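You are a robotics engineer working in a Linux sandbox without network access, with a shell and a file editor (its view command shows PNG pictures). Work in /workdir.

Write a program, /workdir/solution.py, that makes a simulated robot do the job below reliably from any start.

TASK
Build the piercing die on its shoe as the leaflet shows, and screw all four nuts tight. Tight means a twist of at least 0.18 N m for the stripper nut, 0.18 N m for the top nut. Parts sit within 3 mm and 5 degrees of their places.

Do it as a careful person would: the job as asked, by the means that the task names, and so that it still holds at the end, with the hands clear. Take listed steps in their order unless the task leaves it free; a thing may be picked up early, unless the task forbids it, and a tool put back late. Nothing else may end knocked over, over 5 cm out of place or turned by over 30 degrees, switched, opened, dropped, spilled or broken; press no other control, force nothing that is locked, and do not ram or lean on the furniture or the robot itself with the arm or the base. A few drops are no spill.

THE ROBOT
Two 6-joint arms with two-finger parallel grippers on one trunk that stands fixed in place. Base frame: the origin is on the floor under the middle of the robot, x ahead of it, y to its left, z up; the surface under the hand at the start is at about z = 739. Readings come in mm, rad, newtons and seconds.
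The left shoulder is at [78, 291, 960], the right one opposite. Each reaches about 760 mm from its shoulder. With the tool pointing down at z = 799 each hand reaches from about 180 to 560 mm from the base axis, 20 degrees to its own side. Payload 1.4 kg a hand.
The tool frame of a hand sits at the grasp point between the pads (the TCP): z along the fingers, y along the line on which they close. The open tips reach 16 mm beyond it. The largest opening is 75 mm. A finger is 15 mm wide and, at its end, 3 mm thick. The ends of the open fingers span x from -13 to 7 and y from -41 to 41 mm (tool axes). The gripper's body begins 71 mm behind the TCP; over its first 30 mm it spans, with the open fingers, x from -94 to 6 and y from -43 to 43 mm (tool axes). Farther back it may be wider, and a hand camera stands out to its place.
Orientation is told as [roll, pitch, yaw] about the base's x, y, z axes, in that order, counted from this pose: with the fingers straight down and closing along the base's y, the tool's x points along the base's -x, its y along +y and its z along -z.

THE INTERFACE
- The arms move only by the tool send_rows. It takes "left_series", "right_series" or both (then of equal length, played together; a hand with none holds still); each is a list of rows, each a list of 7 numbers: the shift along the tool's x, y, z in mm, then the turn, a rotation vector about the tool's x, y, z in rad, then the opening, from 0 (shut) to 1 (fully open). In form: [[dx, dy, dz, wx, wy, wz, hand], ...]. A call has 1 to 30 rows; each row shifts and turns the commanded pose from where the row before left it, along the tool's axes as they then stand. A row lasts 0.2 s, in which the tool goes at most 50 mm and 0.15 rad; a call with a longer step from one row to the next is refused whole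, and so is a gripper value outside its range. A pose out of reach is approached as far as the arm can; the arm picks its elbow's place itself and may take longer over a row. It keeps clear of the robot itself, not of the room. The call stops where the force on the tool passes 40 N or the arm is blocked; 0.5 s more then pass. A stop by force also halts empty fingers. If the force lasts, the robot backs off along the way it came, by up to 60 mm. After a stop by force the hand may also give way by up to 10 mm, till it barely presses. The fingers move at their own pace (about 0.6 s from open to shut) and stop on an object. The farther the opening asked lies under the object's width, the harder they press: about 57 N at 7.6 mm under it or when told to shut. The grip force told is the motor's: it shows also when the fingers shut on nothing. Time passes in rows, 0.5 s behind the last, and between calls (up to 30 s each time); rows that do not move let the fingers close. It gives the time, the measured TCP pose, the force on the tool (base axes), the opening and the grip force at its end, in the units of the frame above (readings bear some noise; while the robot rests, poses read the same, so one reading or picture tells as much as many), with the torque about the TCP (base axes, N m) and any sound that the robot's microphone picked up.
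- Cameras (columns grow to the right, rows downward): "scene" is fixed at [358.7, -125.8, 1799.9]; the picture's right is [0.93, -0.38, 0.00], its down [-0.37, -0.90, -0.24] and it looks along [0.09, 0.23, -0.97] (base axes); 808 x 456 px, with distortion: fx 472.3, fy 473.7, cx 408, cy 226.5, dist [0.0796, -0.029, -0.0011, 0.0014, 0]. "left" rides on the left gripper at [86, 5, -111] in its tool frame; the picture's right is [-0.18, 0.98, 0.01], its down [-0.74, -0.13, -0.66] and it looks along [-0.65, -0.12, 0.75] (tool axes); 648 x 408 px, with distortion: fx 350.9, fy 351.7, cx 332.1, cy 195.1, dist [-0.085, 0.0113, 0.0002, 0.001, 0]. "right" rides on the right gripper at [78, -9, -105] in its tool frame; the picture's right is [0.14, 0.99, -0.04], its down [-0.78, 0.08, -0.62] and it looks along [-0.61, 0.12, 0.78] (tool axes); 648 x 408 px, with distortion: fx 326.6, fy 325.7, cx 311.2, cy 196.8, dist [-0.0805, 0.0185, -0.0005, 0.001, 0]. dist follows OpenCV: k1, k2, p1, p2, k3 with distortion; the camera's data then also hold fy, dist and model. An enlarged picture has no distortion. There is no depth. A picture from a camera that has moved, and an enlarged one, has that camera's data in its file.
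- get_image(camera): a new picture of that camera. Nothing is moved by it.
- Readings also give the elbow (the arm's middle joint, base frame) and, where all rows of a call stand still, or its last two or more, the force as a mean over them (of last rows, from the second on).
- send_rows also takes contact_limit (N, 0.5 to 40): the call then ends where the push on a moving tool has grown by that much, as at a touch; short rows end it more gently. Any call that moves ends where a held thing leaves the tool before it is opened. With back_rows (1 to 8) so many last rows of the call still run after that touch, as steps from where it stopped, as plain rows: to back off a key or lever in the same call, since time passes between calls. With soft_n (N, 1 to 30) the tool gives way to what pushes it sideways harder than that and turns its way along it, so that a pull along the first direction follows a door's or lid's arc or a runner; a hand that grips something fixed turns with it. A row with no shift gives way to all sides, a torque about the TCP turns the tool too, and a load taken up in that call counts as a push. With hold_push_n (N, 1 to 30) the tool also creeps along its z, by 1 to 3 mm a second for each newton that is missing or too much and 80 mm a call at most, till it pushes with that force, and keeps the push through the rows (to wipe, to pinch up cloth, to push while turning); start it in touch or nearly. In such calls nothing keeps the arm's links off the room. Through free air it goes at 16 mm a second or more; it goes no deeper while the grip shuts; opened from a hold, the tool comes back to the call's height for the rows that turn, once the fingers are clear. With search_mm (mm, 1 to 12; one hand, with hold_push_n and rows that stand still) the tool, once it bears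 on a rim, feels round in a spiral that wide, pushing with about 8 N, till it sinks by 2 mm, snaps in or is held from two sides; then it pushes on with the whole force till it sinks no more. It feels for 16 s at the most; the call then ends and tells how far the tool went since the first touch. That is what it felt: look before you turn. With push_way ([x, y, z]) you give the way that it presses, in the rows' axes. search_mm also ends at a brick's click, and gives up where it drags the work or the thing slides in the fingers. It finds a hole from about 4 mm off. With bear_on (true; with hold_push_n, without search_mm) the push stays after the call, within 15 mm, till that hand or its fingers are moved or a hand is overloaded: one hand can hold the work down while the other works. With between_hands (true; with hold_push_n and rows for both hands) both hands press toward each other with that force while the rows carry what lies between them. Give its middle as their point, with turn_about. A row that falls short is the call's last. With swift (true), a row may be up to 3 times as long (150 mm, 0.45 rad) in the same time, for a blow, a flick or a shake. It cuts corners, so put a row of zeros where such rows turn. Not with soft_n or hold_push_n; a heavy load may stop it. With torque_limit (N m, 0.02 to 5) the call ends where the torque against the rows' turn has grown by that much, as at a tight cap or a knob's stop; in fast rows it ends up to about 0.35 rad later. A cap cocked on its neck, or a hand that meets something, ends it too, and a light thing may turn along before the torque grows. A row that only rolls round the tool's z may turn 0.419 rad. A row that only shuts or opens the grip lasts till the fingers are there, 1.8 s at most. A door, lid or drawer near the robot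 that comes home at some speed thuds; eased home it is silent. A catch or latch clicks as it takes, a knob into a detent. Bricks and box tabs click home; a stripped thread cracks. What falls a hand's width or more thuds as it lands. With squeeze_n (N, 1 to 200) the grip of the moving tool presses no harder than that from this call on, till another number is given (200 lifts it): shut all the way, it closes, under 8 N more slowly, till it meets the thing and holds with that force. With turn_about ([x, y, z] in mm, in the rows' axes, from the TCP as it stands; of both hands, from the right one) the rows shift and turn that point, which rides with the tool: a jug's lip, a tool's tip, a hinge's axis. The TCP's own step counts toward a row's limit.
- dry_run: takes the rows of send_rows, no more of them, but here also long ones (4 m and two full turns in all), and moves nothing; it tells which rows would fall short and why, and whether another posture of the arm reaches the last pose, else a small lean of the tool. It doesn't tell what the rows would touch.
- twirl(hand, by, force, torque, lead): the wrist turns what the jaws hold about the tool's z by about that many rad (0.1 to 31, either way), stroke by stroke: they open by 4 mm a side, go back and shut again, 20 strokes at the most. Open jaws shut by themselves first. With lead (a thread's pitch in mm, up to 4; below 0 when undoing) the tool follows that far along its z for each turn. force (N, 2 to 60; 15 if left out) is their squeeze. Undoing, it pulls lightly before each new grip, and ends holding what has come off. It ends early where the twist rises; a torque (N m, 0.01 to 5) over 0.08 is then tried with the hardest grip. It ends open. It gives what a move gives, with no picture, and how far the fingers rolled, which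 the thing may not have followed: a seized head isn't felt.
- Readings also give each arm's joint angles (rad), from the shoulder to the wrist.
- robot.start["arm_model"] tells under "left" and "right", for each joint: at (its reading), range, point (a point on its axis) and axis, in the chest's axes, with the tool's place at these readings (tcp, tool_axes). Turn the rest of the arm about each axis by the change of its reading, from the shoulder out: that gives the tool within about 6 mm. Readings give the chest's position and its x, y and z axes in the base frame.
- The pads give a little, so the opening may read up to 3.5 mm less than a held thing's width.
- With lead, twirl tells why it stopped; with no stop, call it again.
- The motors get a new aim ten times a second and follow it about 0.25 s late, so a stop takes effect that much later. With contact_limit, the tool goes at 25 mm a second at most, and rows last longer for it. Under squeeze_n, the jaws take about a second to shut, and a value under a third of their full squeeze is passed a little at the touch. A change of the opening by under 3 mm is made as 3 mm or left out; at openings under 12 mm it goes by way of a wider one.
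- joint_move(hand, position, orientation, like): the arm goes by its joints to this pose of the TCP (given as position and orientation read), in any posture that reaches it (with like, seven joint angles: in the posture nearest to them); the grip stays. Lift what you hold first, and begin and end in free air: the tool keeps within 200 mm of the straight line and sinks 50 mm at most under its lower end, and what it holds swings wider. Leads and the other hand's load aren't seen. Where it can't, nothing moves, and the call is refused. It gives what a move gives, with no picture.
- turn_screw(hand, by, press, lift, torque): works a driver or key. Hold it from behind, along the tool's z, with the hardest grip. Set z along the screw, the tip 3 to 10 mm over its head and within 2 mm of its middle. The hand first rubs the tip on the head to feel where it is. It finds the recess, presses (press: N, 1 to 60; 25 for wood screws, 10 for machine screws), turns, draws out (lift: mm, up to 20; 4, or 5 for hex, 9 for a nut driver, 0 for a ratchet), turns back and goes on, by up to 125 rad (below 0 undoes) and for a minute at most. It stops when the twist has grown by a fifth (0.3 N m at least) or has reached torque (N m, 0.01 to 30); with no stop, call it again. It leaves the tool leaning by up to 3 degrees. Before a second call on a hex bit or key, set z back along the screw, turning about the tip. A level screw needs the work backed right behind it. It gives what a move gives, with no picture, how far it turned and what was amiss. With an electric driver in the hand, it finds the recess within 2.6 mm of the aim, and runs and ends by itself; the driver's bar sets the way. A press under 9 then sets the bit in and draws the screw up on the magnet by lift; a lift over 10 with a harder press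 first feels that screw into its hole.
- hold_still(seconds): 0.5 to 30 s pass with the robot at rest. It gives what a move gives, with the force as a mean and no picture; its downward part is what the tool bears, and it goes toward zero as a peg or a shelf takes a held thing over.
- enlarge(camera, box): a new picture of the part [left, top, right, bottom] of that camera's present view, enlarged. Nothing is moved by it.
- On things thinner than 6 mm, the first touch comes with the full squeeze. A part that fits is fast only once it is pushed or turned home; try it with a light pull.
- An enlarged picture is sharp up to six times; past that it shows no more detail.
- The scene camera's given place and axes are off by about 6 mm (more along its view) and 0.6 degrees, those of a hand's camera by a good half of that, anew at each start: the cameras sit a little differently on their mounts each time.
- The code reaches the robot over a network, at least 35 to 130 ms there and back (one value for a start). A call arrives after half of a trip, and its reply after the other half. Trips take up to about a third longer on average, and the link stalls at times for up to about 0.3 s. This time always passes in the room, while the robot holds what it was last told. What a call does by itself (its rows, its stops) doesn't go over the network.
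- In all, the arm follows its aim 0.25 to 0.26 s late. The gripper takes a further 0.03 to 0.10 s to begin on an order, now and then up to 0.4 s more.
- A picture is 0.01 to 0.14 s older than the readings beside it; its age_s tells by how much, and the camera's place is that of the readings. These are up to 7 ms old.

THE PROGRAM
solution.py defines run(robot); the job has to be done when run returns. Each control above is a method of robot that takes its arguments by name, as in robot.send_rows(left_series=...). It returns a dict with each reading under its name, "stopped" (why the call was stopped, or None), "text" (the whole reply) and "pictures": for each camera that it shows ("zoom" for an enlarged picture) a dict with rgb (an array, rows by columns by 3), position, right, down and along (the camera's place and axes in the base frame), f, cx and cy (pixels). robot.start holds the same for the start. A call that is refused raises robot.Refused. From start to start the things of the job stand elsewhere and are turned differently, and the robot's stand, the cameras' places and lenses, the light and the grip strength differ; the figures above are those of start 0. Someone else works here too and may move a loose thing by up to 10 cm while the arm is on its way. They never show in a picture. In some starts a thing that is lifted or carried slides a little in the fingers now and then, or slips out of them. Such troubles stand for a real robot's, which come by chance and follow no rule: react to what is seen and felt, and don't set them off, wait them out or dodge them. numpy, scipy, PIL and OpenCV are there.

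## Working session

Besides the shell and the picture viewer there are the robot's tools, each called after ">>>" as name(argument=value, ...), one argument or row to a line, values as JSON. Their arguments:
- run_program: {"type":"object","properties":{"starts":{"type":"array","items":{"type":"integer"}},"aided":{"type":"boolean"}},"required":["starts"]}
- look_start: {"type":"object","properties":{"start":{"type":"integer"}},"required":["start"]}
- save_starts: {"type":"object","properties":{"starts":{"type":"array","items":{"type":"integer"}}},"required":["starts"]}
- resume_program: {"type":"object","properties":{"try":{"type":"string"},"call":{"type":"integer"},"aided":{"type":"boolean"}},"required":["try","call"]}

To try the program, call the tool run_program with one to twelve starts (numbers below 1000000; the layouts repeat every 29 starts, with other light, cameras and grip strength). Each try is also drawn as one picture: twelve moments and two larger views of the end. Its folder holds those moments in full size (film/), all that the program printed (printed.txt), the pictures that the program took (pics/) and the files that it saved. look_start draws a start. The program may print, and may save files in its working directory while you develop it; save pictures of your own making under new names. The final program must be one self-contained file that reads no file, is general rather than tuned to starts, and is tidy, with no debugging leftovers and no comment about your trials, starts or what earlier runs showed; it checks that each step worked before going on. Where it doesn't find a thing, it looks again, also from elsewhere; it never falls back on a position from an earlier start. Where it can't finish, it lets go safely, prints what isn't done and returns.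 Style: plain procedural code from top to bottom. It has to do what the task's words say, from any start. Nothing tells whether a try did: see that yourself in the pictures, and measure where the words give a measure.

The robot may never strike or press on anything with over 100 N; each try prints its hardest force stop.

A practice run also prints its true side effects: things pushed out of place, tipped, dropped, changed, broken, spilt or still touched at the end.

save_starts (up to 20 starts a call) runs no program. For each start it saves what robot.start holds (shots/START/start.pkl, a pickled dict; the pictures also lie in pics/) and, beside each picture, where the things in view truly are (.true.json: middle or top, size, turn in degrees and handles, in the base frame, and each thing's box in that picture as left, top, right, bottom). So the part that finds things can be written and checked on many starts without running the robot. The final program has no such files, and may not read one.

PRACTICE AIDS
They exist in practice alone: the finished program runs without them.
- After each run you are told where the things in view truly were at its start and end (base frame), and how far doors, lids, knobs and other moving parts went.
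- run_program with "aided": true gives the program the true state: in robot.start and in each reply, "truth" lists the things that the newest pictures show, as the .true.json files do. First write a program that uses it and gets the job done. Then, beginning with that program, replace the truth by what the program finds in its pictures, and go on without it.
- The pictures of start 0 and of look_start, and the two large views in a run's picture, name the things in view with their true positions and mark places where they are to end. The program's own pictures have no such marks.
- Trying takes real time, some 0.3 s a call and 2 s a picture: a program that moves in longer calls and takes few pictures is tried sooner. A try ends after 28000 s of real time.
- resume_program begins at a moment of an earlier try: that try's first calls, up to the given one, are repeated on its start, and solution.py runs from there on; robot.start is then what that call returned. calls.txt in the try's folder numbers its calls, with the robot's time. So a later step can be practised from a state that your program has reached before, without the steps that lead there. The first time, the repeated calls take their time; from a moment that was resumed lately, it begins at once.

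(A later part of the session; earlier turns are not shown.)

```bash
cd /workdir && wc -l src/*.py && cat dev/hooks.py
```

```text
   102 src/10_base.py
   116 src/20_parts.py
   266 src/30_arm.py
   339 src/40_vision.py
   159 src/50_calib.py
   317 src/55_survey.py
   177 src/60_plan.py
   482 src/70_handle.py
   113 src/80_job.py
  2071 total
# development hooks: logging, truth, pictures
import glob,pickle,time,os,sys,traceback
for _f in sorted(glob.glob(SRC+'/*.py')): exec(compile(open(_f).read(),_f,'exec'))
np.set_printoptions(precision=2,suppress=True,linewidth=200)
from PIL import Image
D=Record(calls=0,log=None,truth={},clock=0,npic=0,save=True,t0=time.time(),lastreply=None,verbose=False)
def log(*a):
    if D.log is None: D.log=open('log.txt','w')
    print('[%d %.0f]'%(D.calls,D.clock),*[round(float(x),2) if isinstance(x,(float,np.floating)) else x for x in a],file=D.log,flush=True)
def deg(d): return np.r_[d[:3],np.degrees(d[3:])]
STD=('stopped','text','clock','chest position','chest axes','pictures','truth','arm_model','stops so far')
class Wrap:
    def __init__(s,r): s.r=r;s.start=r.start;s.Refused=r.Refused
    def __getattr__(s,n):
        def f(**k):
            D.calls+=1
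            if time.time()-D.t0>getattr(D,'limit',1e9): raise RuntimeError('dev time limit')
            r=getattr(s.r,n)(**k)
            D.clock=r.get('clock',D.clock)
            if 'truth' in r: D.truth=r['truth']
            ex={a:b for a,b in r.items() if a not in STD and not a.startswith(('left_','right_')) and 'joints allow' not in a}
            if 'left_position' in r: D.lastreply=r
            if r.get('stopped') or (ex and n not in('enlarge','get_image')): log('  !',n,r.get('stopped'),ex)
            return r
        return f
def draw(view,edges):
    im=(255*(view.rgb/255.)**.7).astype(np.uint8)
    for p in edges:
        q=np.round(p).astype(int)
        if 0<=q[0]<im.shape[1]-1 and 0<=q[1]<im.shape[0]-1: im[q[1]:q[1]+2,q[0]:q[0]+2]=(255,0,255)
    return im
def sheet(ims,name,cols=3):
    ims=[cv2.resize(i,ims[0].shape[1::-1]) for i in ims]
    while len(ims)%cols: ims.append(ims[0]*0)
    Image.fromarray(np.vstack([np.hstack(ims[i:i+cols]) for i in range(0,len(ims),cols)])).save(name)
def snap(view,edges,label):
    D.npic+=1
    if D.save:
        os.makedirs('dbg',exist_ok=True)
        im=draw(view,edges);cv2.putText(im,'%d %s'%(D.npic,label),(4,14),0,.5,(255,255,0),1)
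        cv2.imwrite('dbg/%04d.jpg'%D.npic,im[...,::-1],[1,88])
    return D.npic
_fit_thing=fit_thing
def fit_thing(views,thing,spread,*a,**k):
    f=_fit_thing(views,thing,spread,*a,**k)
    if getattr(D,'quiet',0): return f
    ids=[]
    for v in views:
        p,w=visible_edges(v,thing,f.pose,obstacles(thing),2.)
        ids.append(snap(v,edge_pixels(v,f.pose,p,w)[0] if len(p) else [],'%s %.2f'%(thing.kind,f.share)))
    log('   fit',ids,thing.kind,'share',f.share,f.count,'d',deg(difference(thing.pose,f.pose)))
    return f
_sight_fingers=sight_fingers
def sight_fingers(arm,views):
    f=_sight_fingers(arm,views)
    ids=[snap(v,edge_pixels(v,f.pose,*finger_edges(v.hands[0][1]))[0],'fingers') for v in views]
    for v in views: v.levels={}
    if D.verbose: pickle.dump(views,open('fingers_%s.pkl'%arm.hand,'wb'))
    log('fingers',arm.hand,ids,f.share,f.pose[:3,3],np.sqrt(np.diag(f.covariance))[:3]);return f
def checkpoint(name):
    w={k:v for k,v in vars(world).items() if k!='robot'}
    pickle.dump((w,arms),open('state_%s.pkl'%name,'wb'));log('CHECKPOINT',name,'call',D.calls)
def restore(robot,path):
    w,a=pickle.load(open(path,'rb'));vars(world).update(w,robot=robot);arms.update(a);cv2.setNumThreads(1)
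    for t in world.things: t.shape=SHAPES.get(t.kind,SHAPES['stripper nut'])
    for a in arms.values(): vars(a).setdefault('watching',False);vars(a).setdefault('doubt',0.)
def truth_pose(t): return upright(t['centre'][:2]+[t['foot_top_z'][0]],np.radians(t['yaw']))
def truth_things(tr):
    L=[new_thing(t['name'].replace('die shoe','shoe'),truth_pose(t)) for t in tr]
    for k in('guide pillar','headed punch'):
        a,b=[t.pose[:3,3] for t in L if t.kind==k]
        L.append(new_thing('rack',upright(np.r_[(a+b)[:2]/2,L[0].pose[2,3]],np.arctan2(*(a-b)[1::-1]))))
    return L
def guarded(f):
    def run(robot):
        try: f(Wrap(robot))
        except Exception: log(traceback.format_exc());print('EXC',traceback.format_exc().splitlines()[-1])
        log('end cpu',time.process_time(),'wall',time.time()-D.t0,'MB',__import__('resource').getrusage(0).ru_maxrss//1000)
    return run

def wrap(name,after=None,before=None,quiet=False):
    inner=globals()[name]
    def f(*a,**k):
        if before: before(*a,**k)
        n=D.calls;t=time.process_time();D.quiet=getattr(D,'quiet',0)+quiet
        try: r=inner(*a,**k)
        except (Missing,Unfinished) as e:
            if not hasattr(e,'told'):
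                e.told=1;tb=traceback.extract_tb(e.__traceback__)[-1]
                log('RAISE',name,type(e).__name__,getattr(e.args[0],'kind',e.args[0]),'at',tb.name,tb.lineno)
            raise
        finally: D.quiet-=quiet
        D.n=D.calls-n;D.cpu=time.process_time()-t
        if after: after(r,*a,**k)
        return r
    globals()[name]=f
def show(view,thing,label):
    p,w=visible_edges(view,thing,thing.pose,obstacles(thing),2.)
    return snap(view,edge_pixels(view,thing.pose,p,w)[0] if len(p) else [],label)
def brief(t): return '%s(%.0f,%.0f,%.1f y%.0f l%.0f)'%(t.kind,*t.pose[:2,3],t.pose[2,3]-world.table,np.degrees(yaw_of(t.pose)),np.degrees(lean_of(t.pose)))
def tool(p): return '(%.0f,%.0f,%.0f y%.0f t%.0f)'%(*p[:3,3],np.degrees(yaw_of(p)),np.degrees(np.pi-lean_of(p)))
def _keep(v,*a,**k): D.view=v
wrap('look_at',_keep)
wrap('travel',lambda r,arm,goal:log('   travel',arm.hand,tool(goal),'miss',deg(difference(goal,arm.pose)).round(1)))
wrap('steer',lambda r,arm,goal,*a,**k:log('   steer',D.n,deg(difference(goal,arm.pose)).round(1)))
wrap('match_die',lambda r,view,base:log('match_die',r,brief(base),show(view,base,'match'),'cpu',D.cpu),quiet=True)
wrap('proposals',quiet=True)
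wrap('merged',lambda r,f:r and log('cand',r[0].kind,' '.join('%s w%.0f s%.3f'%(brief(t)[len(t.kind):],t.worth,t.size) for t in r[:5])))
wrap('lying_about',lambda r,view,kind,*a:log('lying',[brief(t) for t in r],show(view,r[0],'lying') if r else snap(view,[],'none')))
wrap('height_on_axis',lambda r,arm,thing,*a:log('   height',r,show(D.view,thing,'height %.1f'%r),true_err(thing)),quiet=True)
wrap('calibrate',lambda r,arm:log('CALIB',arm.hand,r,len(world.sightings),'off',np.degrees(arm.offset),'mount',deg(arm.mount_error),'k %.4f'%world.scale,'table',world.table,brief(world.shoe)))
wrap('survey',lambda r:(log('SURVEY',[brief(t) for t in world.things],'lacking',[s.kind for s in STEPS if lacking(s.kind)]),checkpoint('survey')))
wrap('seek',lambda r,kind,lost:log('SEEK found',brief(world.things[-1])),lambda kind,lost:log('SEEK',kind,lost and brief(lost)))
wrap('find_die',None,lambda base,arm=None:log('FIND_DIE',base.kind))
wrap('grip_part',lambda r,g:log('  gripped',g.arm.opening,'of',g.width,brief(g.thing)),
     lambda g:log('GRIP',brief(g.thing),g.arm.hand,'cost',g.cost,'take',tool(g.thing.pose@g.frame),'give',tool(g.goal@g.frame)))
wrap('press_on_top',lambda r,*a:log('  pressed',D.n))
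wrap('bear_down',lambda r,arm,force,floor:log('   bear',D.n,force,push_of(arm),'over floor',arm.pose[2,3]-floor))
wrap('work_in',lambda r,*a:log('  WORK',r,D.n))
def true_err(thing):
    tr=D.truth if isinstance(D.truth,list) else sum(D.truth.values(),[])
    b=fitted('punch plate') or [world.shoe];b=b[0]
    s=[t for t in tr if t['name']==b.kind.replace('shoe','die shoe')];c=[t for t in tr if t['name']==thing.kind]
    if not s or not c: return ''
    c=min(c,key=lambda t:length(t['centre']-middle_of(thing)));p=truth_pose(s[0]);p=upright(p[:3,3],yaw_of(b.pose)+wrapped(yaw_of(p)-yaw_of(b.pose),np.pi))
    e=middle_of(thing)-carry(b.pose@inverse(p),c['centre'])
    return 'ERR %s tilt %s'%(e.round(1),c.get('tilt')) if length(e)<40 else ''
wrap('miss_of',lambda r,arm,base,seat,*a:log('  miss',deg(r).round(1),'axis',on_axis(arm,r).round(1),'push',push_of(arm),true_err(arm.held)))
wrap('set_down',lambda r,arm,goal:log('  set down'),lambda arm,goal:log('SET_DOWN',goal[:3,3]))
wrap('insert',lambda r,*a:log('  inserted'))
wrap('start_nut',lambda r,*a:log('  nut started'))
wrap('stroke',lambda r,arm,nut,sweep,squeeze,pace:log('  stroke',sweep,squeeze,'twist %.3f'%r,'F',arm.force))
wrap('screw_down',lambda r,*a:log('  tight'))
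wrap('inspect')
wrap('choose_grasp')
wrap('fit_part',lambda r,step,place:log('DONE',step.kind,place,'wall %.0f'%(time.time()-D.t0)),lambda step,place:log('FIT',step.kind,place))
wrap('build',lambda r,step,place:checkpoint('%d'%len(fitted())))
job=run
def carry_on(robot,path,until=None):
    restore(robot,path)
    for step in STEPS:
        base=fitted(step.base)[0]
        for place in sorted(step.places,key=lambda x:-carry(base.pose,[x,0,0])[0])[len(fitted(step.kind)):]:
            if until and len(fitted())>=until: return
            build(step,place)
def where(kind):
    tr=world.robot.r.get_image(camera='scene').get('truth',[]);D.calls+=1
    tr=tr if isinstance(tr,list) else sum(tr.values(),[])
    log('TRUTH',kind,[(t['centre'],t.get('tilt')) for t in tr if t['name']==kind])
wrap('seek',None,lambda kind,lost:where(kind))
wrap('best_lookout',lambda r,arm,worker,place:log('  LOOKOUT',r is not None and tool(r),'worker',tool(worker.pose),'cpu',D.cpu))
wrap('straighten',lambda r,arm:log('  straightened'))
def _cc(r,arm,base):
    log('   cross',r,[show(v,arm.held,'cross') for v in D.last_views] if r else '','cpu',D.cpu)
_ft2=fit_thing
def fit_thing(views,*a,**k):
    D.last_views=views
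    if len(views)<2: return _ft2(views,*a,**k)
    f=_fit_thing(views,*a,**k);log('    two',f.share,f.count,deg(difference(a[0].pose,f.pose)).round(1),np.degrees(lean_of(f.pose)));return f
wrap('cross_check_hold',_cc)
```

```bash
cd /workdir && cat src/70_handle.py
```

```text
# --------------------------------------------------------- handling parts

SWINGS = (0, -.12, .12, -.25, .25)      # by how much a part may have swung between the pads


def steer(arm, goal, tolerance=1.5, tries=3):
    """Brings the tool itself, not only its aim, to a goal nearby; gives how far off it stays."""
    for attempt in range(tries):
        miss = difference(arm.pose, goal)
        if length(miss[:3]) < tolerance and length(miss[3:]) < .012 * tolerance or attempt and length(arm.force) > 25:
            break
        glide(arm, stepped(arm.aim, miss * (.7 if attempt else 1)))
    return length(difference(arm.pose, goal)[:3])


def lower(arm, distance, step=4.):
    glide(arm, shifted(arm.aim, -distance * UP), step, rest=2)


def push_of(arm):
    return arm.force[2] - arm.tare


def ease(arm, force):
    """Takes back the push on the work till it is at most that."""
    for _ in range(4):
        if push_of(arm) > force:
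            lower(arm, -max(2, (push_of(arm) - force + 2) / 1.5))


def rise_clear(arm):
    """Draws the fingers straight up till they are over all that stands near them."""
    tip = carry(arm.aim, TIP)
    tops = [top_of(thing) for thing in world.things if length((middle_of(thing) - tip)[:2]) < thing.shape.radius + 40]
    glide(arm, within_reach(arm, shifted(arm.aim, (max(tops + [tip[2]]) + 20 - tip[2]) * UP)))


def let_go(arm, gap=7.):
    arm.held = None
    ease(arm, 5)
    set_grip(arm, arm.width + gap)


def clear_enough(fit, thing):
    """Whether a fit shows the thing; bright rods mirror their surroundings and show less of their outline."""
    return fit.count > 12 and fit.share > (.22 if thing.kind in RACKS else .38)


def best_fit(view, thing, spread, reach):
    """Seeks a thing near its expected pose and fits its edges."""
    starts = [search_picture(view, thing, reach, depths=[depth]) for depth in ((1, .97, 1.03) if reach > 10 else (1,))]
    return max((fit_thing([view], thing, spread, start=start) for start in starts), key=lambda fit: fit.share)


def measure(arm, thing, spread, reach):
    return best_fit(look_at(arm, thing, box_corners(thing, reach + 2)), thing, spread, reach)


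def locate(arm, thing, reach):
    """Measures a thing that lies free."""
    found = measure(arm, thing, [reach, reach, 3, 1e-4, 1e-4, .1], reach)
    if not clear_enough(found, thing):
        raise Missing(thing)
    thing.pose = found.pose


def grip_part(grasp):
    """Brings the fingers round a part by sight and shuts them; if that fails, they are drawn up open."""
    arm, thing = grasp.arm, grasp.thing
    park(other_arm(arm))
    over = top_of(thing) - carry(thing.pose @ grasp.frame, TIP)[2]
    arm.grip = grasp.opening
    travel(arm, shifted(thing.pose @ grasp.frame, (over + 30) * UP))
    try:
        for reach, height in ((22, over + 5), (5, 0)):
            locate(arm, thing, reach)
            steer(arm, within_reach(arm, shifted(thing.pose @ grasp.frame, height * UP)), 2.5)
        with suppress(Missing):
            locate(arm, thing, 5)
        if steer(arm, thing.pose @ grasp.frame, 1.4, 8) > 3:
            raise Unfinished('the fingers do not get round the %s' % thing.kind)
        hold = inverse(arm.pose) @ thing.pose
        set_grip(arm, 0, squeeze_n=200)
        if not -5 < arm.opening - grasp.width < 2 or arm.opening < .5 * grasp.width:
            raise Missing(thing)
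    except (Missing, Unfinished):
        set_grip(arm, grasp.opening)
        rise_clear(arm)
        raise
    arm.held, arm.hold, arm.width, arm.tare = thing, between_pads(hold, grasp), grasp.width, 0.


def lift_part(arm):
    glide(arm, shifted(arm.aim, lift_for(arm.held) * UP), 8, rest=2)
    check_hold(arm)


def between_pads(hold, grasp):
    """A part's pose in the tool's frame once the pads have closed on it and lined it up."""
    point = carry(grasp.frame, TIP)
    normal = hold[:3, :3] @ grasp.frame[:3, 1]
    hold = turned(hold, np.cross(normal, [0, 1, 0]), carry(hold, point))
    return shifted(hold, [0, -carry(hold, point)[1], 0])


def eye_of(arm):
    return (arm.pose @ arm.mount)[:3, 3]


def hold_at(arm, pose):
    arm.hold, arm.held.pose = inverse(arm.pose) @ pose, pose


def pads_of(arm):
    return arm.pose @ frame([0, 0, 12])


def check_hold(arm, free=True):
    """Looks at the held part and takes note where it has slid or swung in the fingers; more widely if it hangs free."""
    thing, expected, pads = arm.held, arm.held.pose, pads_of(arm)
    sliding = free and thing.shape.plain and lean_of(expected) < .5     # a long rod can slide far along its axis
    corners = box_corners(thing, 8)
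    view = look_at(arm, thing, np.vstack([corners, corners - 25 * sliding * UP]))
    about = level(pads) if sliding else pads
    found = fit_thing([view], thing, [.7, .7, .7 + 3 * sliding, .01, .015, .01], start=search_picture(view, thing, 4 if free else 1.5), about=about)
    slides = [(slid, 0) for slid in (-7, 7, 14, 21, 28, 35) if sliding]
    for slid, swung in slides + [(0, swung) for swung in SWINGS if thing.shape.dangles or free and found.share < .55]:
        thing.pose = turned(expected @ frame(-slid * UP), swung * pads[:3, 1], pads[:3, 3])
        spread = [.7, .7, 4, .01, .03, .01] if slid else [2, .7, 2, .02, .06, .02]
        other = fit_thing([view], thing, spread, start=search_picture(view, thing, 4 if slid else 9), about=about)
        if other.share > found.share + .06 and other.count > .7 * found.count:
            found = other
    thing.pose = expected
    if clear_enough(found, thing) and edge_shift(view, thing, found.pose) > .4:
        sight = unit(pads[:3, 3] - eye_of(arm))
        doubtful = sight * [1, 1, not sliding]
        slid = carry(found.pose @ inverse(expected), pads[:3, 3]) - pads[:3, 3]
        hold_at(arm, shifted(found.pose, -(.8 if free else 1) * (slid @ doubtful) / (sight @ doubtful) * sight))


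def side_view(arm, known, sought):
    """A picture of two things from the other hand, its pose set right by the known one; None if that hand doesn't see it."""
    if other_arm(arm).watching:
        view = look(other_arm(arm), np.vstack([box_corners(known, 12), box_corners(sought, 12)]))
        view.hands.append((arm.pose, arm.opening))
        found = best_fit(view, known, [15, 15, 15, .02, .02, .02], 20)
        if clear_enough(found, known):
            view.pose = known.pose @ inverse(found.pose) @ view.pose
            return view


def cross_check_hold(arm, base):
    """Measures the held part against the die with the cameras of both hands; tells whether that worked."""
    thing, expected, pads = arm.held, arm.held.pose, pads_of(arm)
    side = side_view(arm, base, thing)
    if not side:
        return False
    views = [look_at(arm, thing, box_corners(thing, 8)), prepared(side, thing.kind, length(middle_of(thing) - side.pose[:3, 3]))]
    fits = []
    for swung in SWINGS:
        thing.pose = turned(expected, swung * pads[:3, 1], pads[:3, 3])
        fits.append(fit_thing(views, thing, [3, 1, 3, .03, .1, .03], (5, 3, 1.5, .8), about=pads))
    found = max(fits, key=lambda fit: (fit.share - .3) * fit.count)
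    hold_at(arm, found.pose if clear_enough(found, thing) else expected)
    return clear_enough(found, thing)


def cross_sight_die(arm, base):
    """Measures the die against the held part that hides it, with the other hand's camera."""
    side = side_view(arm, arm.held, base)
    if side:
        move_die(base, level(base.pose))
        found = best_fit(side, base, [10, 10, 3, .008, .008, .02], 18)
        if clear_enough(found, base):
            move_die(base, found.pose)


def set_down(arm, goal):
    """Lowers the held part onto the bench till it bears, and lets go."""
    thing = arm.held
    park(other_arm(arm))
    lowest = carry(goal @ inverse(thing.pose), box_corners(thing))[:, 2].min()
    travel(arm, shifted(goal @ inverse(arm.hold), (world.table + 14 - lowest) * UP))
    lower(arm, 3)
    arm.tare = arm.force[2]
    for _ in range(9):
        if push_of(arm) < 5:
            lower(arm, 4)
    check_hold(arm)
    if lean_of(thing.pose) < .2:
        hold_at(arm, level(thing.pose))
    let_go(arm, 18)
    rise_clear(arm)


def sight_die(arm, base, reach=7., sway=.006):
    """Measures the part that the next one goes on, and with it all that is built so far."""
    move_die(base, level(base.pose))
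    found = measure(arm, base, [reach, reach, 3, sway, sway, .004 * reach], reach)
    if clear_enough(found, base):
        move_die(base, found.pose)
    return clear_enough(found, base)


def reach_die(arm, base, goal):
    """Takes the hand to a pose, given as a function, from which it sees the die; seeks the die if it does not."""
    for _ in range(2):
        travel(arm, goal())
        if sight_die(arm, base, 18):
            return
        find_die(base, arm)
    raise Unfinished('the %s does not show from the hand' % base.kind)


def approach(arm, base, entry):
    """Carries the held part over its place, by way of a stop at the side if it hides the die."""
    over = lambda: shifted(level(base.pose) @ entry @ inverse(arm.hold), 18 * UP)
    aside = 60 * (arm.held.shape.radius > 40) * np.sign(over()[:3, 1] @ (SHOULDERS[arm.hand] - over()[:3, 3]))
    park(other_arm(arm))
    reach_die(arm, base, lambda: over() @ frame([0, aside, 0]))
    check_hold(arm)
    if aside:
        glide(arm, stepped(over(), difference(arm.pose, arm.aim)), 10)


def post_watcher(worker, place):
    arm = other_arm(worker)
    lookout = best_lookout(arm, worker, place)
    if lookout is not None:
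        with suppress(Unfinished):
            travel(arm, lookout)
            arm.watching = True


def peck(arm, line, top, bottom, sway):
    """Lifts the part to a height on a line and sets it down along it, taking up the arm's slack from one side."""
    side = sway * np.cross(UP, unit((line[:3, 3] - SHOULDERS[arm.hand]) * [1, 1, 0]))
    lifted = shifted(arm.aim, max(0, line[2, 3] + top - 2 - arm.aim[2, 3]) * UP)
    path = [arm.aim, lifted, shifted(line, top * UP + side), shifted(line, (top - 4) * UP), shifted(line, bottom * UP)]
    play(arm, paced(path, 6, .1), 2)


def hides_die(thing):
    return thing.shape.radius > 60


def miss_of(arm, base, seat, free=False):
    """The move that would take the held part to its seat, by sight. With one camera, some doubt stays along its line of sight."""
    arm.doubt = 0.
    if hides_die(arm.held):
        check_hold(arm, free)
        cross_sight_die(arm, base)
    else:
        if not sight_die(arm, base):
            ease(arm, 6)
            if not sight_die(arm, base, 18, .02):
                raise Unfinished('the %s is out of sight' % base.kind)
        if not cross_check_hold(arm, base):
            check_hold(arm, free)
            arm.doubt = 4.
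    return difference(arm.held.pose, base.pose @ seat)


def on_axis(arm, miss):
    """A miss, with the doubt along the line of sight used to bring the part as near to its axis as may be."""
    sight = unit(arm.held.pose[:3, 3] - eye_of(arm))
    return miss[:3] - np.clip(miss[:2] @ sight[:2] / (sight[:2] @ sight[:2] + .01), -arm.doubt, arm.doubt) * sight


def bear_down(arm, force, floor):
    """Lowers the hand till it pushes with a force; down to the floor, a height of the tool, the way should be free."""
    for _ in range(14):
        if push_of(arm) > force or arm.force[2] > 32 or arm.pose[2, 3] < floor - 12:
            break
        way = max(arm.pose[2, 3] - floor + 2, (force + 2 - push_of(arm)) / 1.8)
        lower(arm, np.clip(way, 2, 3 + (32 - max(push_of(arm), arm.force[2])) / 4))


def push_home(arm, base, seat, step):
    """Slides the held part down to its seat, no harder than it takes; gives what it still misses."""
    for force in sorted({min(step.push, limit) for limit in (10, 18, 28)}):
        if push_of(arm) < force - 3 or force == step.push:
            bear_down(arm, force, (base.pose @ seat @ inverse(arm.hold))[2, 3])
            ease(arm, 22)
            miss = miss_of(arm, base, seat)
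            if -on_axis(arm, miss)[2] < step.slack:
                break
    return miss


def press_on_top(arm, thing, force):
    """Presses a part that was just let go home with the finger tips."""
    lower(arm, carry(arm.aim, TIP)[2] - top_of(thing) - 12, 8)
    set_grip(arm, arm.width / 2)
    arm.tare = arm.force[2]
    bear_down(arm, force, arm.pose[2, 3] - 12)
    ease(arm, 12)


def straighten(arm):
    """Swings a dangling part upright about its foot, which sits in the mouth of its hole."""
    thing = arm.held
    upright_pose = shifted(level(thing.pose), -UP)
    glide(arm, shifted(arm.aim, -thing.shape.top * world.scale * thing.pose[:3, 2] * [1, 1, 0] - UP), 3)
    hold_at(arm, upright_pose)


def work_in(arm, base, seat, entry, step):
    """Sets the held part on its place again and again, corrected by sight and ever more widely, and slides it down
    wherever it sinks in. A nut is only set on the middle of its stud. Tells whether it worked.
    """
    thing, nut, dangles = arm.held, step.kind.endswith('nut'), arm.held.shape.dangles
    touch = 3 if dangles else min(step.push, 10)
    line = stepped(base.pose @ seat @ inverse(arm.hold), difference(arm.pose, arm.aim))
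    miss = difference(thing.pose, base.pose @ seat)
    if -miss[2] > entry + 4:
        peck(arm, line, entry + 16, entry + 7, 3)
        arm.tare = arm.force[2]
        miss = miss_of(arm, base, seat, True)
        line = shifted(line, (miss[2] + entry + 7) * UP)
    ledge = -miss[2] if -miss[2] < entry - 6 else entry
    depth, stalls = max(touch / 2, 3), 0
    for attempt in range(20):
        inside = ledge < entry
        gain = max(.4, 1 / (1 + attempt / 2), 1 - 2.5 / (length(miss[:2]) + .1))
        turn = miss[3:] - dangles * np.clip(miss[3:] @ line[:3, 1], -.15, .15) * line[:3, 1]
        turn *= gain * np.array([.5, .5, 0 if thing.shape.circular else 1])
        shift = gain * miss[:3] * [1, 1, 0] / max(1, inside * length(miss[:2]) / 2)
        line = shifted(turned(line, turn, carry(line, arm.hold[:3, 3])), shift)
        way = np.array([np.cos(2.4 * attempt), np.sin(2.4 * attempt), 0])
        scatter = (not inside and not nut) * .6 * np.sqrt(max(attempt - 2, 0)) * way
        rocked = turned(line, inside * .012 * (attempt % 3) * way, carry(line, arm.hold[:3, 3]) + (entry - ledge) * UP)
        hold = arm.hold
        peck(arm, shifted(rocked, scatter), ledge + (5 if inside else 8), ledge - depth, 0 if inside else 3)
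        depth = min(depth + np.clip((touch - push_of(arm)) / 3, -2, 2), touch + 3)
        if push_of(arm) < touch - 3.5 and not dangles:
            lower(arm, 3)
        miss = miss_of(arm, base, seat)
        aside, height = length(on_axis(arm, miss)[:2]), -on_axis(arm, miss)[2]
        sunk = entry - max(height, -miss[2])
        if aside > 6 or lean_of(thing.pose) > .45:
            break
        if nut and length(miss[:2]) < 1.2 and push_of(arm) > 3 and abs(miss[2] + entry) < 2.5:
            return True
        if not nut and (sunk > 4 or aside < 2 and (inside or sunk > 1.7)):
            if dangles and lean_of(thing.pose) > .04:
                straighten(arm)
            miss = push_home(arm, base, seat, step)
            height = -on_axis(arm, miss)[2]
            if height < step.slack + min(.25 * stalls, 1.5):
                return True
            ledge, stalls = height if height < entry - 6 else entry, stalls + 1
        line = shifted(line, dangles * line[:3, :3] @ (hold - arm.hold)[:3, 3])
        sight = thing.pose[:3, 3] - eye_of(arm)
        slide = miss[:3] - on_axis(arm, miss) if ledge < entry else (push_of(arm) > 2.5) * (miss[2] + entry - .3) * sight / sight[2]
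        slide *= min(1, arm.doubt / (length(slide) + 1e-6))
        hold_at(arm, shifted(thing.pose, .5 * slide))
        miss[:3] += scatter - .75 * slide
    return False


def insert(arm, base, seat, entry, step):
    """Takes the held part over its place and works it in, afresh from above if that goes wrong.
    Where one camera is not enough, the other hand looks on from the side.
    """
    thing = arm.held
    for attempt in range(3):
        if attempt or length(difference(thing.pose, base.pose @ seat)[:2]) > 4:
            lift_part(arm)
            approach(arm, base, seat @ frame(entry * UP))
        if attempt == 1 or hides_die(thing) or thing.shape.dangles:
            post_watcher(arm, (middle_of(base) + middle_of(thing)) / 2)
        with suppress(Unfinished):
            if work_in(arm, base, seat, entry, step):
                return
    raise Unfinished('the %s does not go onto its place' % thing.kind)


def height_on_axis(arm, thing, base, seat, highest):
    """Looks for a free part on the axis of its seat and gives how high over the seat it is."""
    thing.pose = base.pose @ seat
    corners = box_corners(thing, 8)
    view = look_at(arm, thing, np.vstack([corners, corners + highest * UP]))
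    fits = [fit_thing([view], thing, [.1, .1, 30, .01, .01, .1], (2, 1.2, .8), shifted(thing.pose, rise * UP))
            for rise in np.arange(0, highest + 1, 3)]
    found = max(fits, key=lambda fit: (fit.share - .2) * fit.count)
    offset = (inverse(thing.pose) @ found.pose)[:3, 3]
    if not clear_enough(found, thing) or length(offset[:2]) > 2.5:
        raise Missing(thing)
    thing.pose = found.pose
    return offset[2]


def inspect(arm, thing, base, seat, entry):
    """Makes sure, by a look from another side, that a part that was let go is home."""
    top = carry(base.pose @ seat, thing.shape.top * world.scale * UP)
    place = (top + carry(base.pose, [.4 * seat[0, 3], 0, solids_of(base)[0, 6]])) / 2
    view_over(place, 55 + top[2] - place[2], .3, arm, .9)
    if not sight_die(arm, base, 12):
        find_die(base, arm)
    try:
        height = height_on_axis(arm, thing, base, seat, 9)
    except Missing:
        height = np.inf
    limit = 2.4 + thing.shape.pitch
    if height > limit and height_on_axis(arm, thing, base, seat, entry + 3) > limit:
        raise Unfinished('the %s does not go home' % thing.kind)


# -------------------------------------------------------------------- nuts

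PITCH = 1.
TIGHT = .28


def swing(arm, nut, angle, sink=0., pace=.2):
    """Turns the hand about a nut's axis."""
    axis = nut.pose[:3, 3] + (arm.aim - arm.pose)[:3, 3]
    parts = gentle(3 + int(abs(angle) / pace))
    play(arm, [shifted(turned(arm.aim, part * angle * UP, axis), -part * sink * UP) for part in parts], 1, swift=True)


def start_nut(arm, base, seat, entry, step):
    """Sets the held nut on its stud and turns it till it holds against a light pull."""
    nut = arm.held
    for _ in range(6):
        insert(arm, base, seat, entry, step)
        angles = np.arange(.1, 2.6, .1)
        poses = np.array([turned(arm.pose, -angle * UP, nut.pose[:3, 3]) for angle in angles])
        sweep = max(.8, .1 * np.cumprod(np.isfinite(pose_costs(arm, poses, arm.width, 0, obstacles(nut)))).sum() - .1)
        swing(arm, nut, -min(sweep, 1.6), pace=.12)
        lower(arm, -3 - max(0, push_of(arm)) / 1.5)
        miss = on_axis(arm, miss_of(arm, base, seat))
        if -miss[2] < entry + 1 and length(miss[:2]) < 1.5:
            lower(arm, 3)
            return
    raise Unfinished('the %s does not take its thread' % nut.kind)


def stroke(arm, nut, sweep, squeeze, pace):
    """Grips a nut, turns it clockwise and lets go; gives the twist at the end."""
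    set_grip(arm, 0, 1, squeeze_n=squeeze)
    if abs(arm.opening - arm.width + 1) < 4:
        swing(arm, nut, -sweep, PITCH * sweep / (2 * np.pi), pace)
    twist = arm.torque[2]
    set_grip(arm, arm.width + 10, 1)
    return twist


def screw_down(nut, base, seat, entry):
    """Runs a started nut down to its seat with a light grip and tightens it with a hard one; gives the hand that did it."""
    nut.pose = shifted(base.pose @ seat, (entry - 1) * UP)
    plan = best_strokes(nut)
    if plan.sweep < .6:
        raise Unfinished('there is no room to turn the %s' % nut.kind)
    arm, height, twists = plan.arm, entry - 1, []
    park(other_arm(arm))
    arm.width = nut.shape.grips[0][3] * world.scale
    arm.grip = arm.width + 10
    start = lambda: shifted(plan.frame, carry(base.pose @ seat, height * UP))
    reach_die(arm, base, lambda: shifted(start(), 25 * UP))
    steer(arm, shifted(start(), 15 * UP), 2)
    snug = False
    try:
        for _ in range(int(60 / plan.sweep) + 14):
            sight_die(arm, base)
            seen = height_on_axis(arm, nut, base, seat, entry + 2)
            height = np.clip(height + .3 * (seen - height), 0, entry)
            steer(arm, turned(start(), snug * (.7 - plan.sweep) * UP, nut.pose[:3, 3]), 2.2)
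            twist = stroke(arm, nut, .55, 60, .08) if snug else stroke(arm, nut, plan.sweep, 30, .2)
            twists.append(twist)
            twist -= np.clip(np.median(twists), 0, .08)
            if snug and twist > TIGHT and seen < 3:
                return arm
            height = max(0, height - (not snug) * PITCH * plan.sweep / (2 * np.pi))
            snug = twist > .1 or seen < 1 and not snug
            back = (yaw_of(start()) - yaw_of(arm.pose) + .5) % (2 * np.pi) - .5
            swing(arm, nut, back + snug * (.7 - plan.sweep), pace=.25)
    finally:
        rise_clear(arm)
    raise Unfinished('the %s does not come tight' % nut.kind)
```

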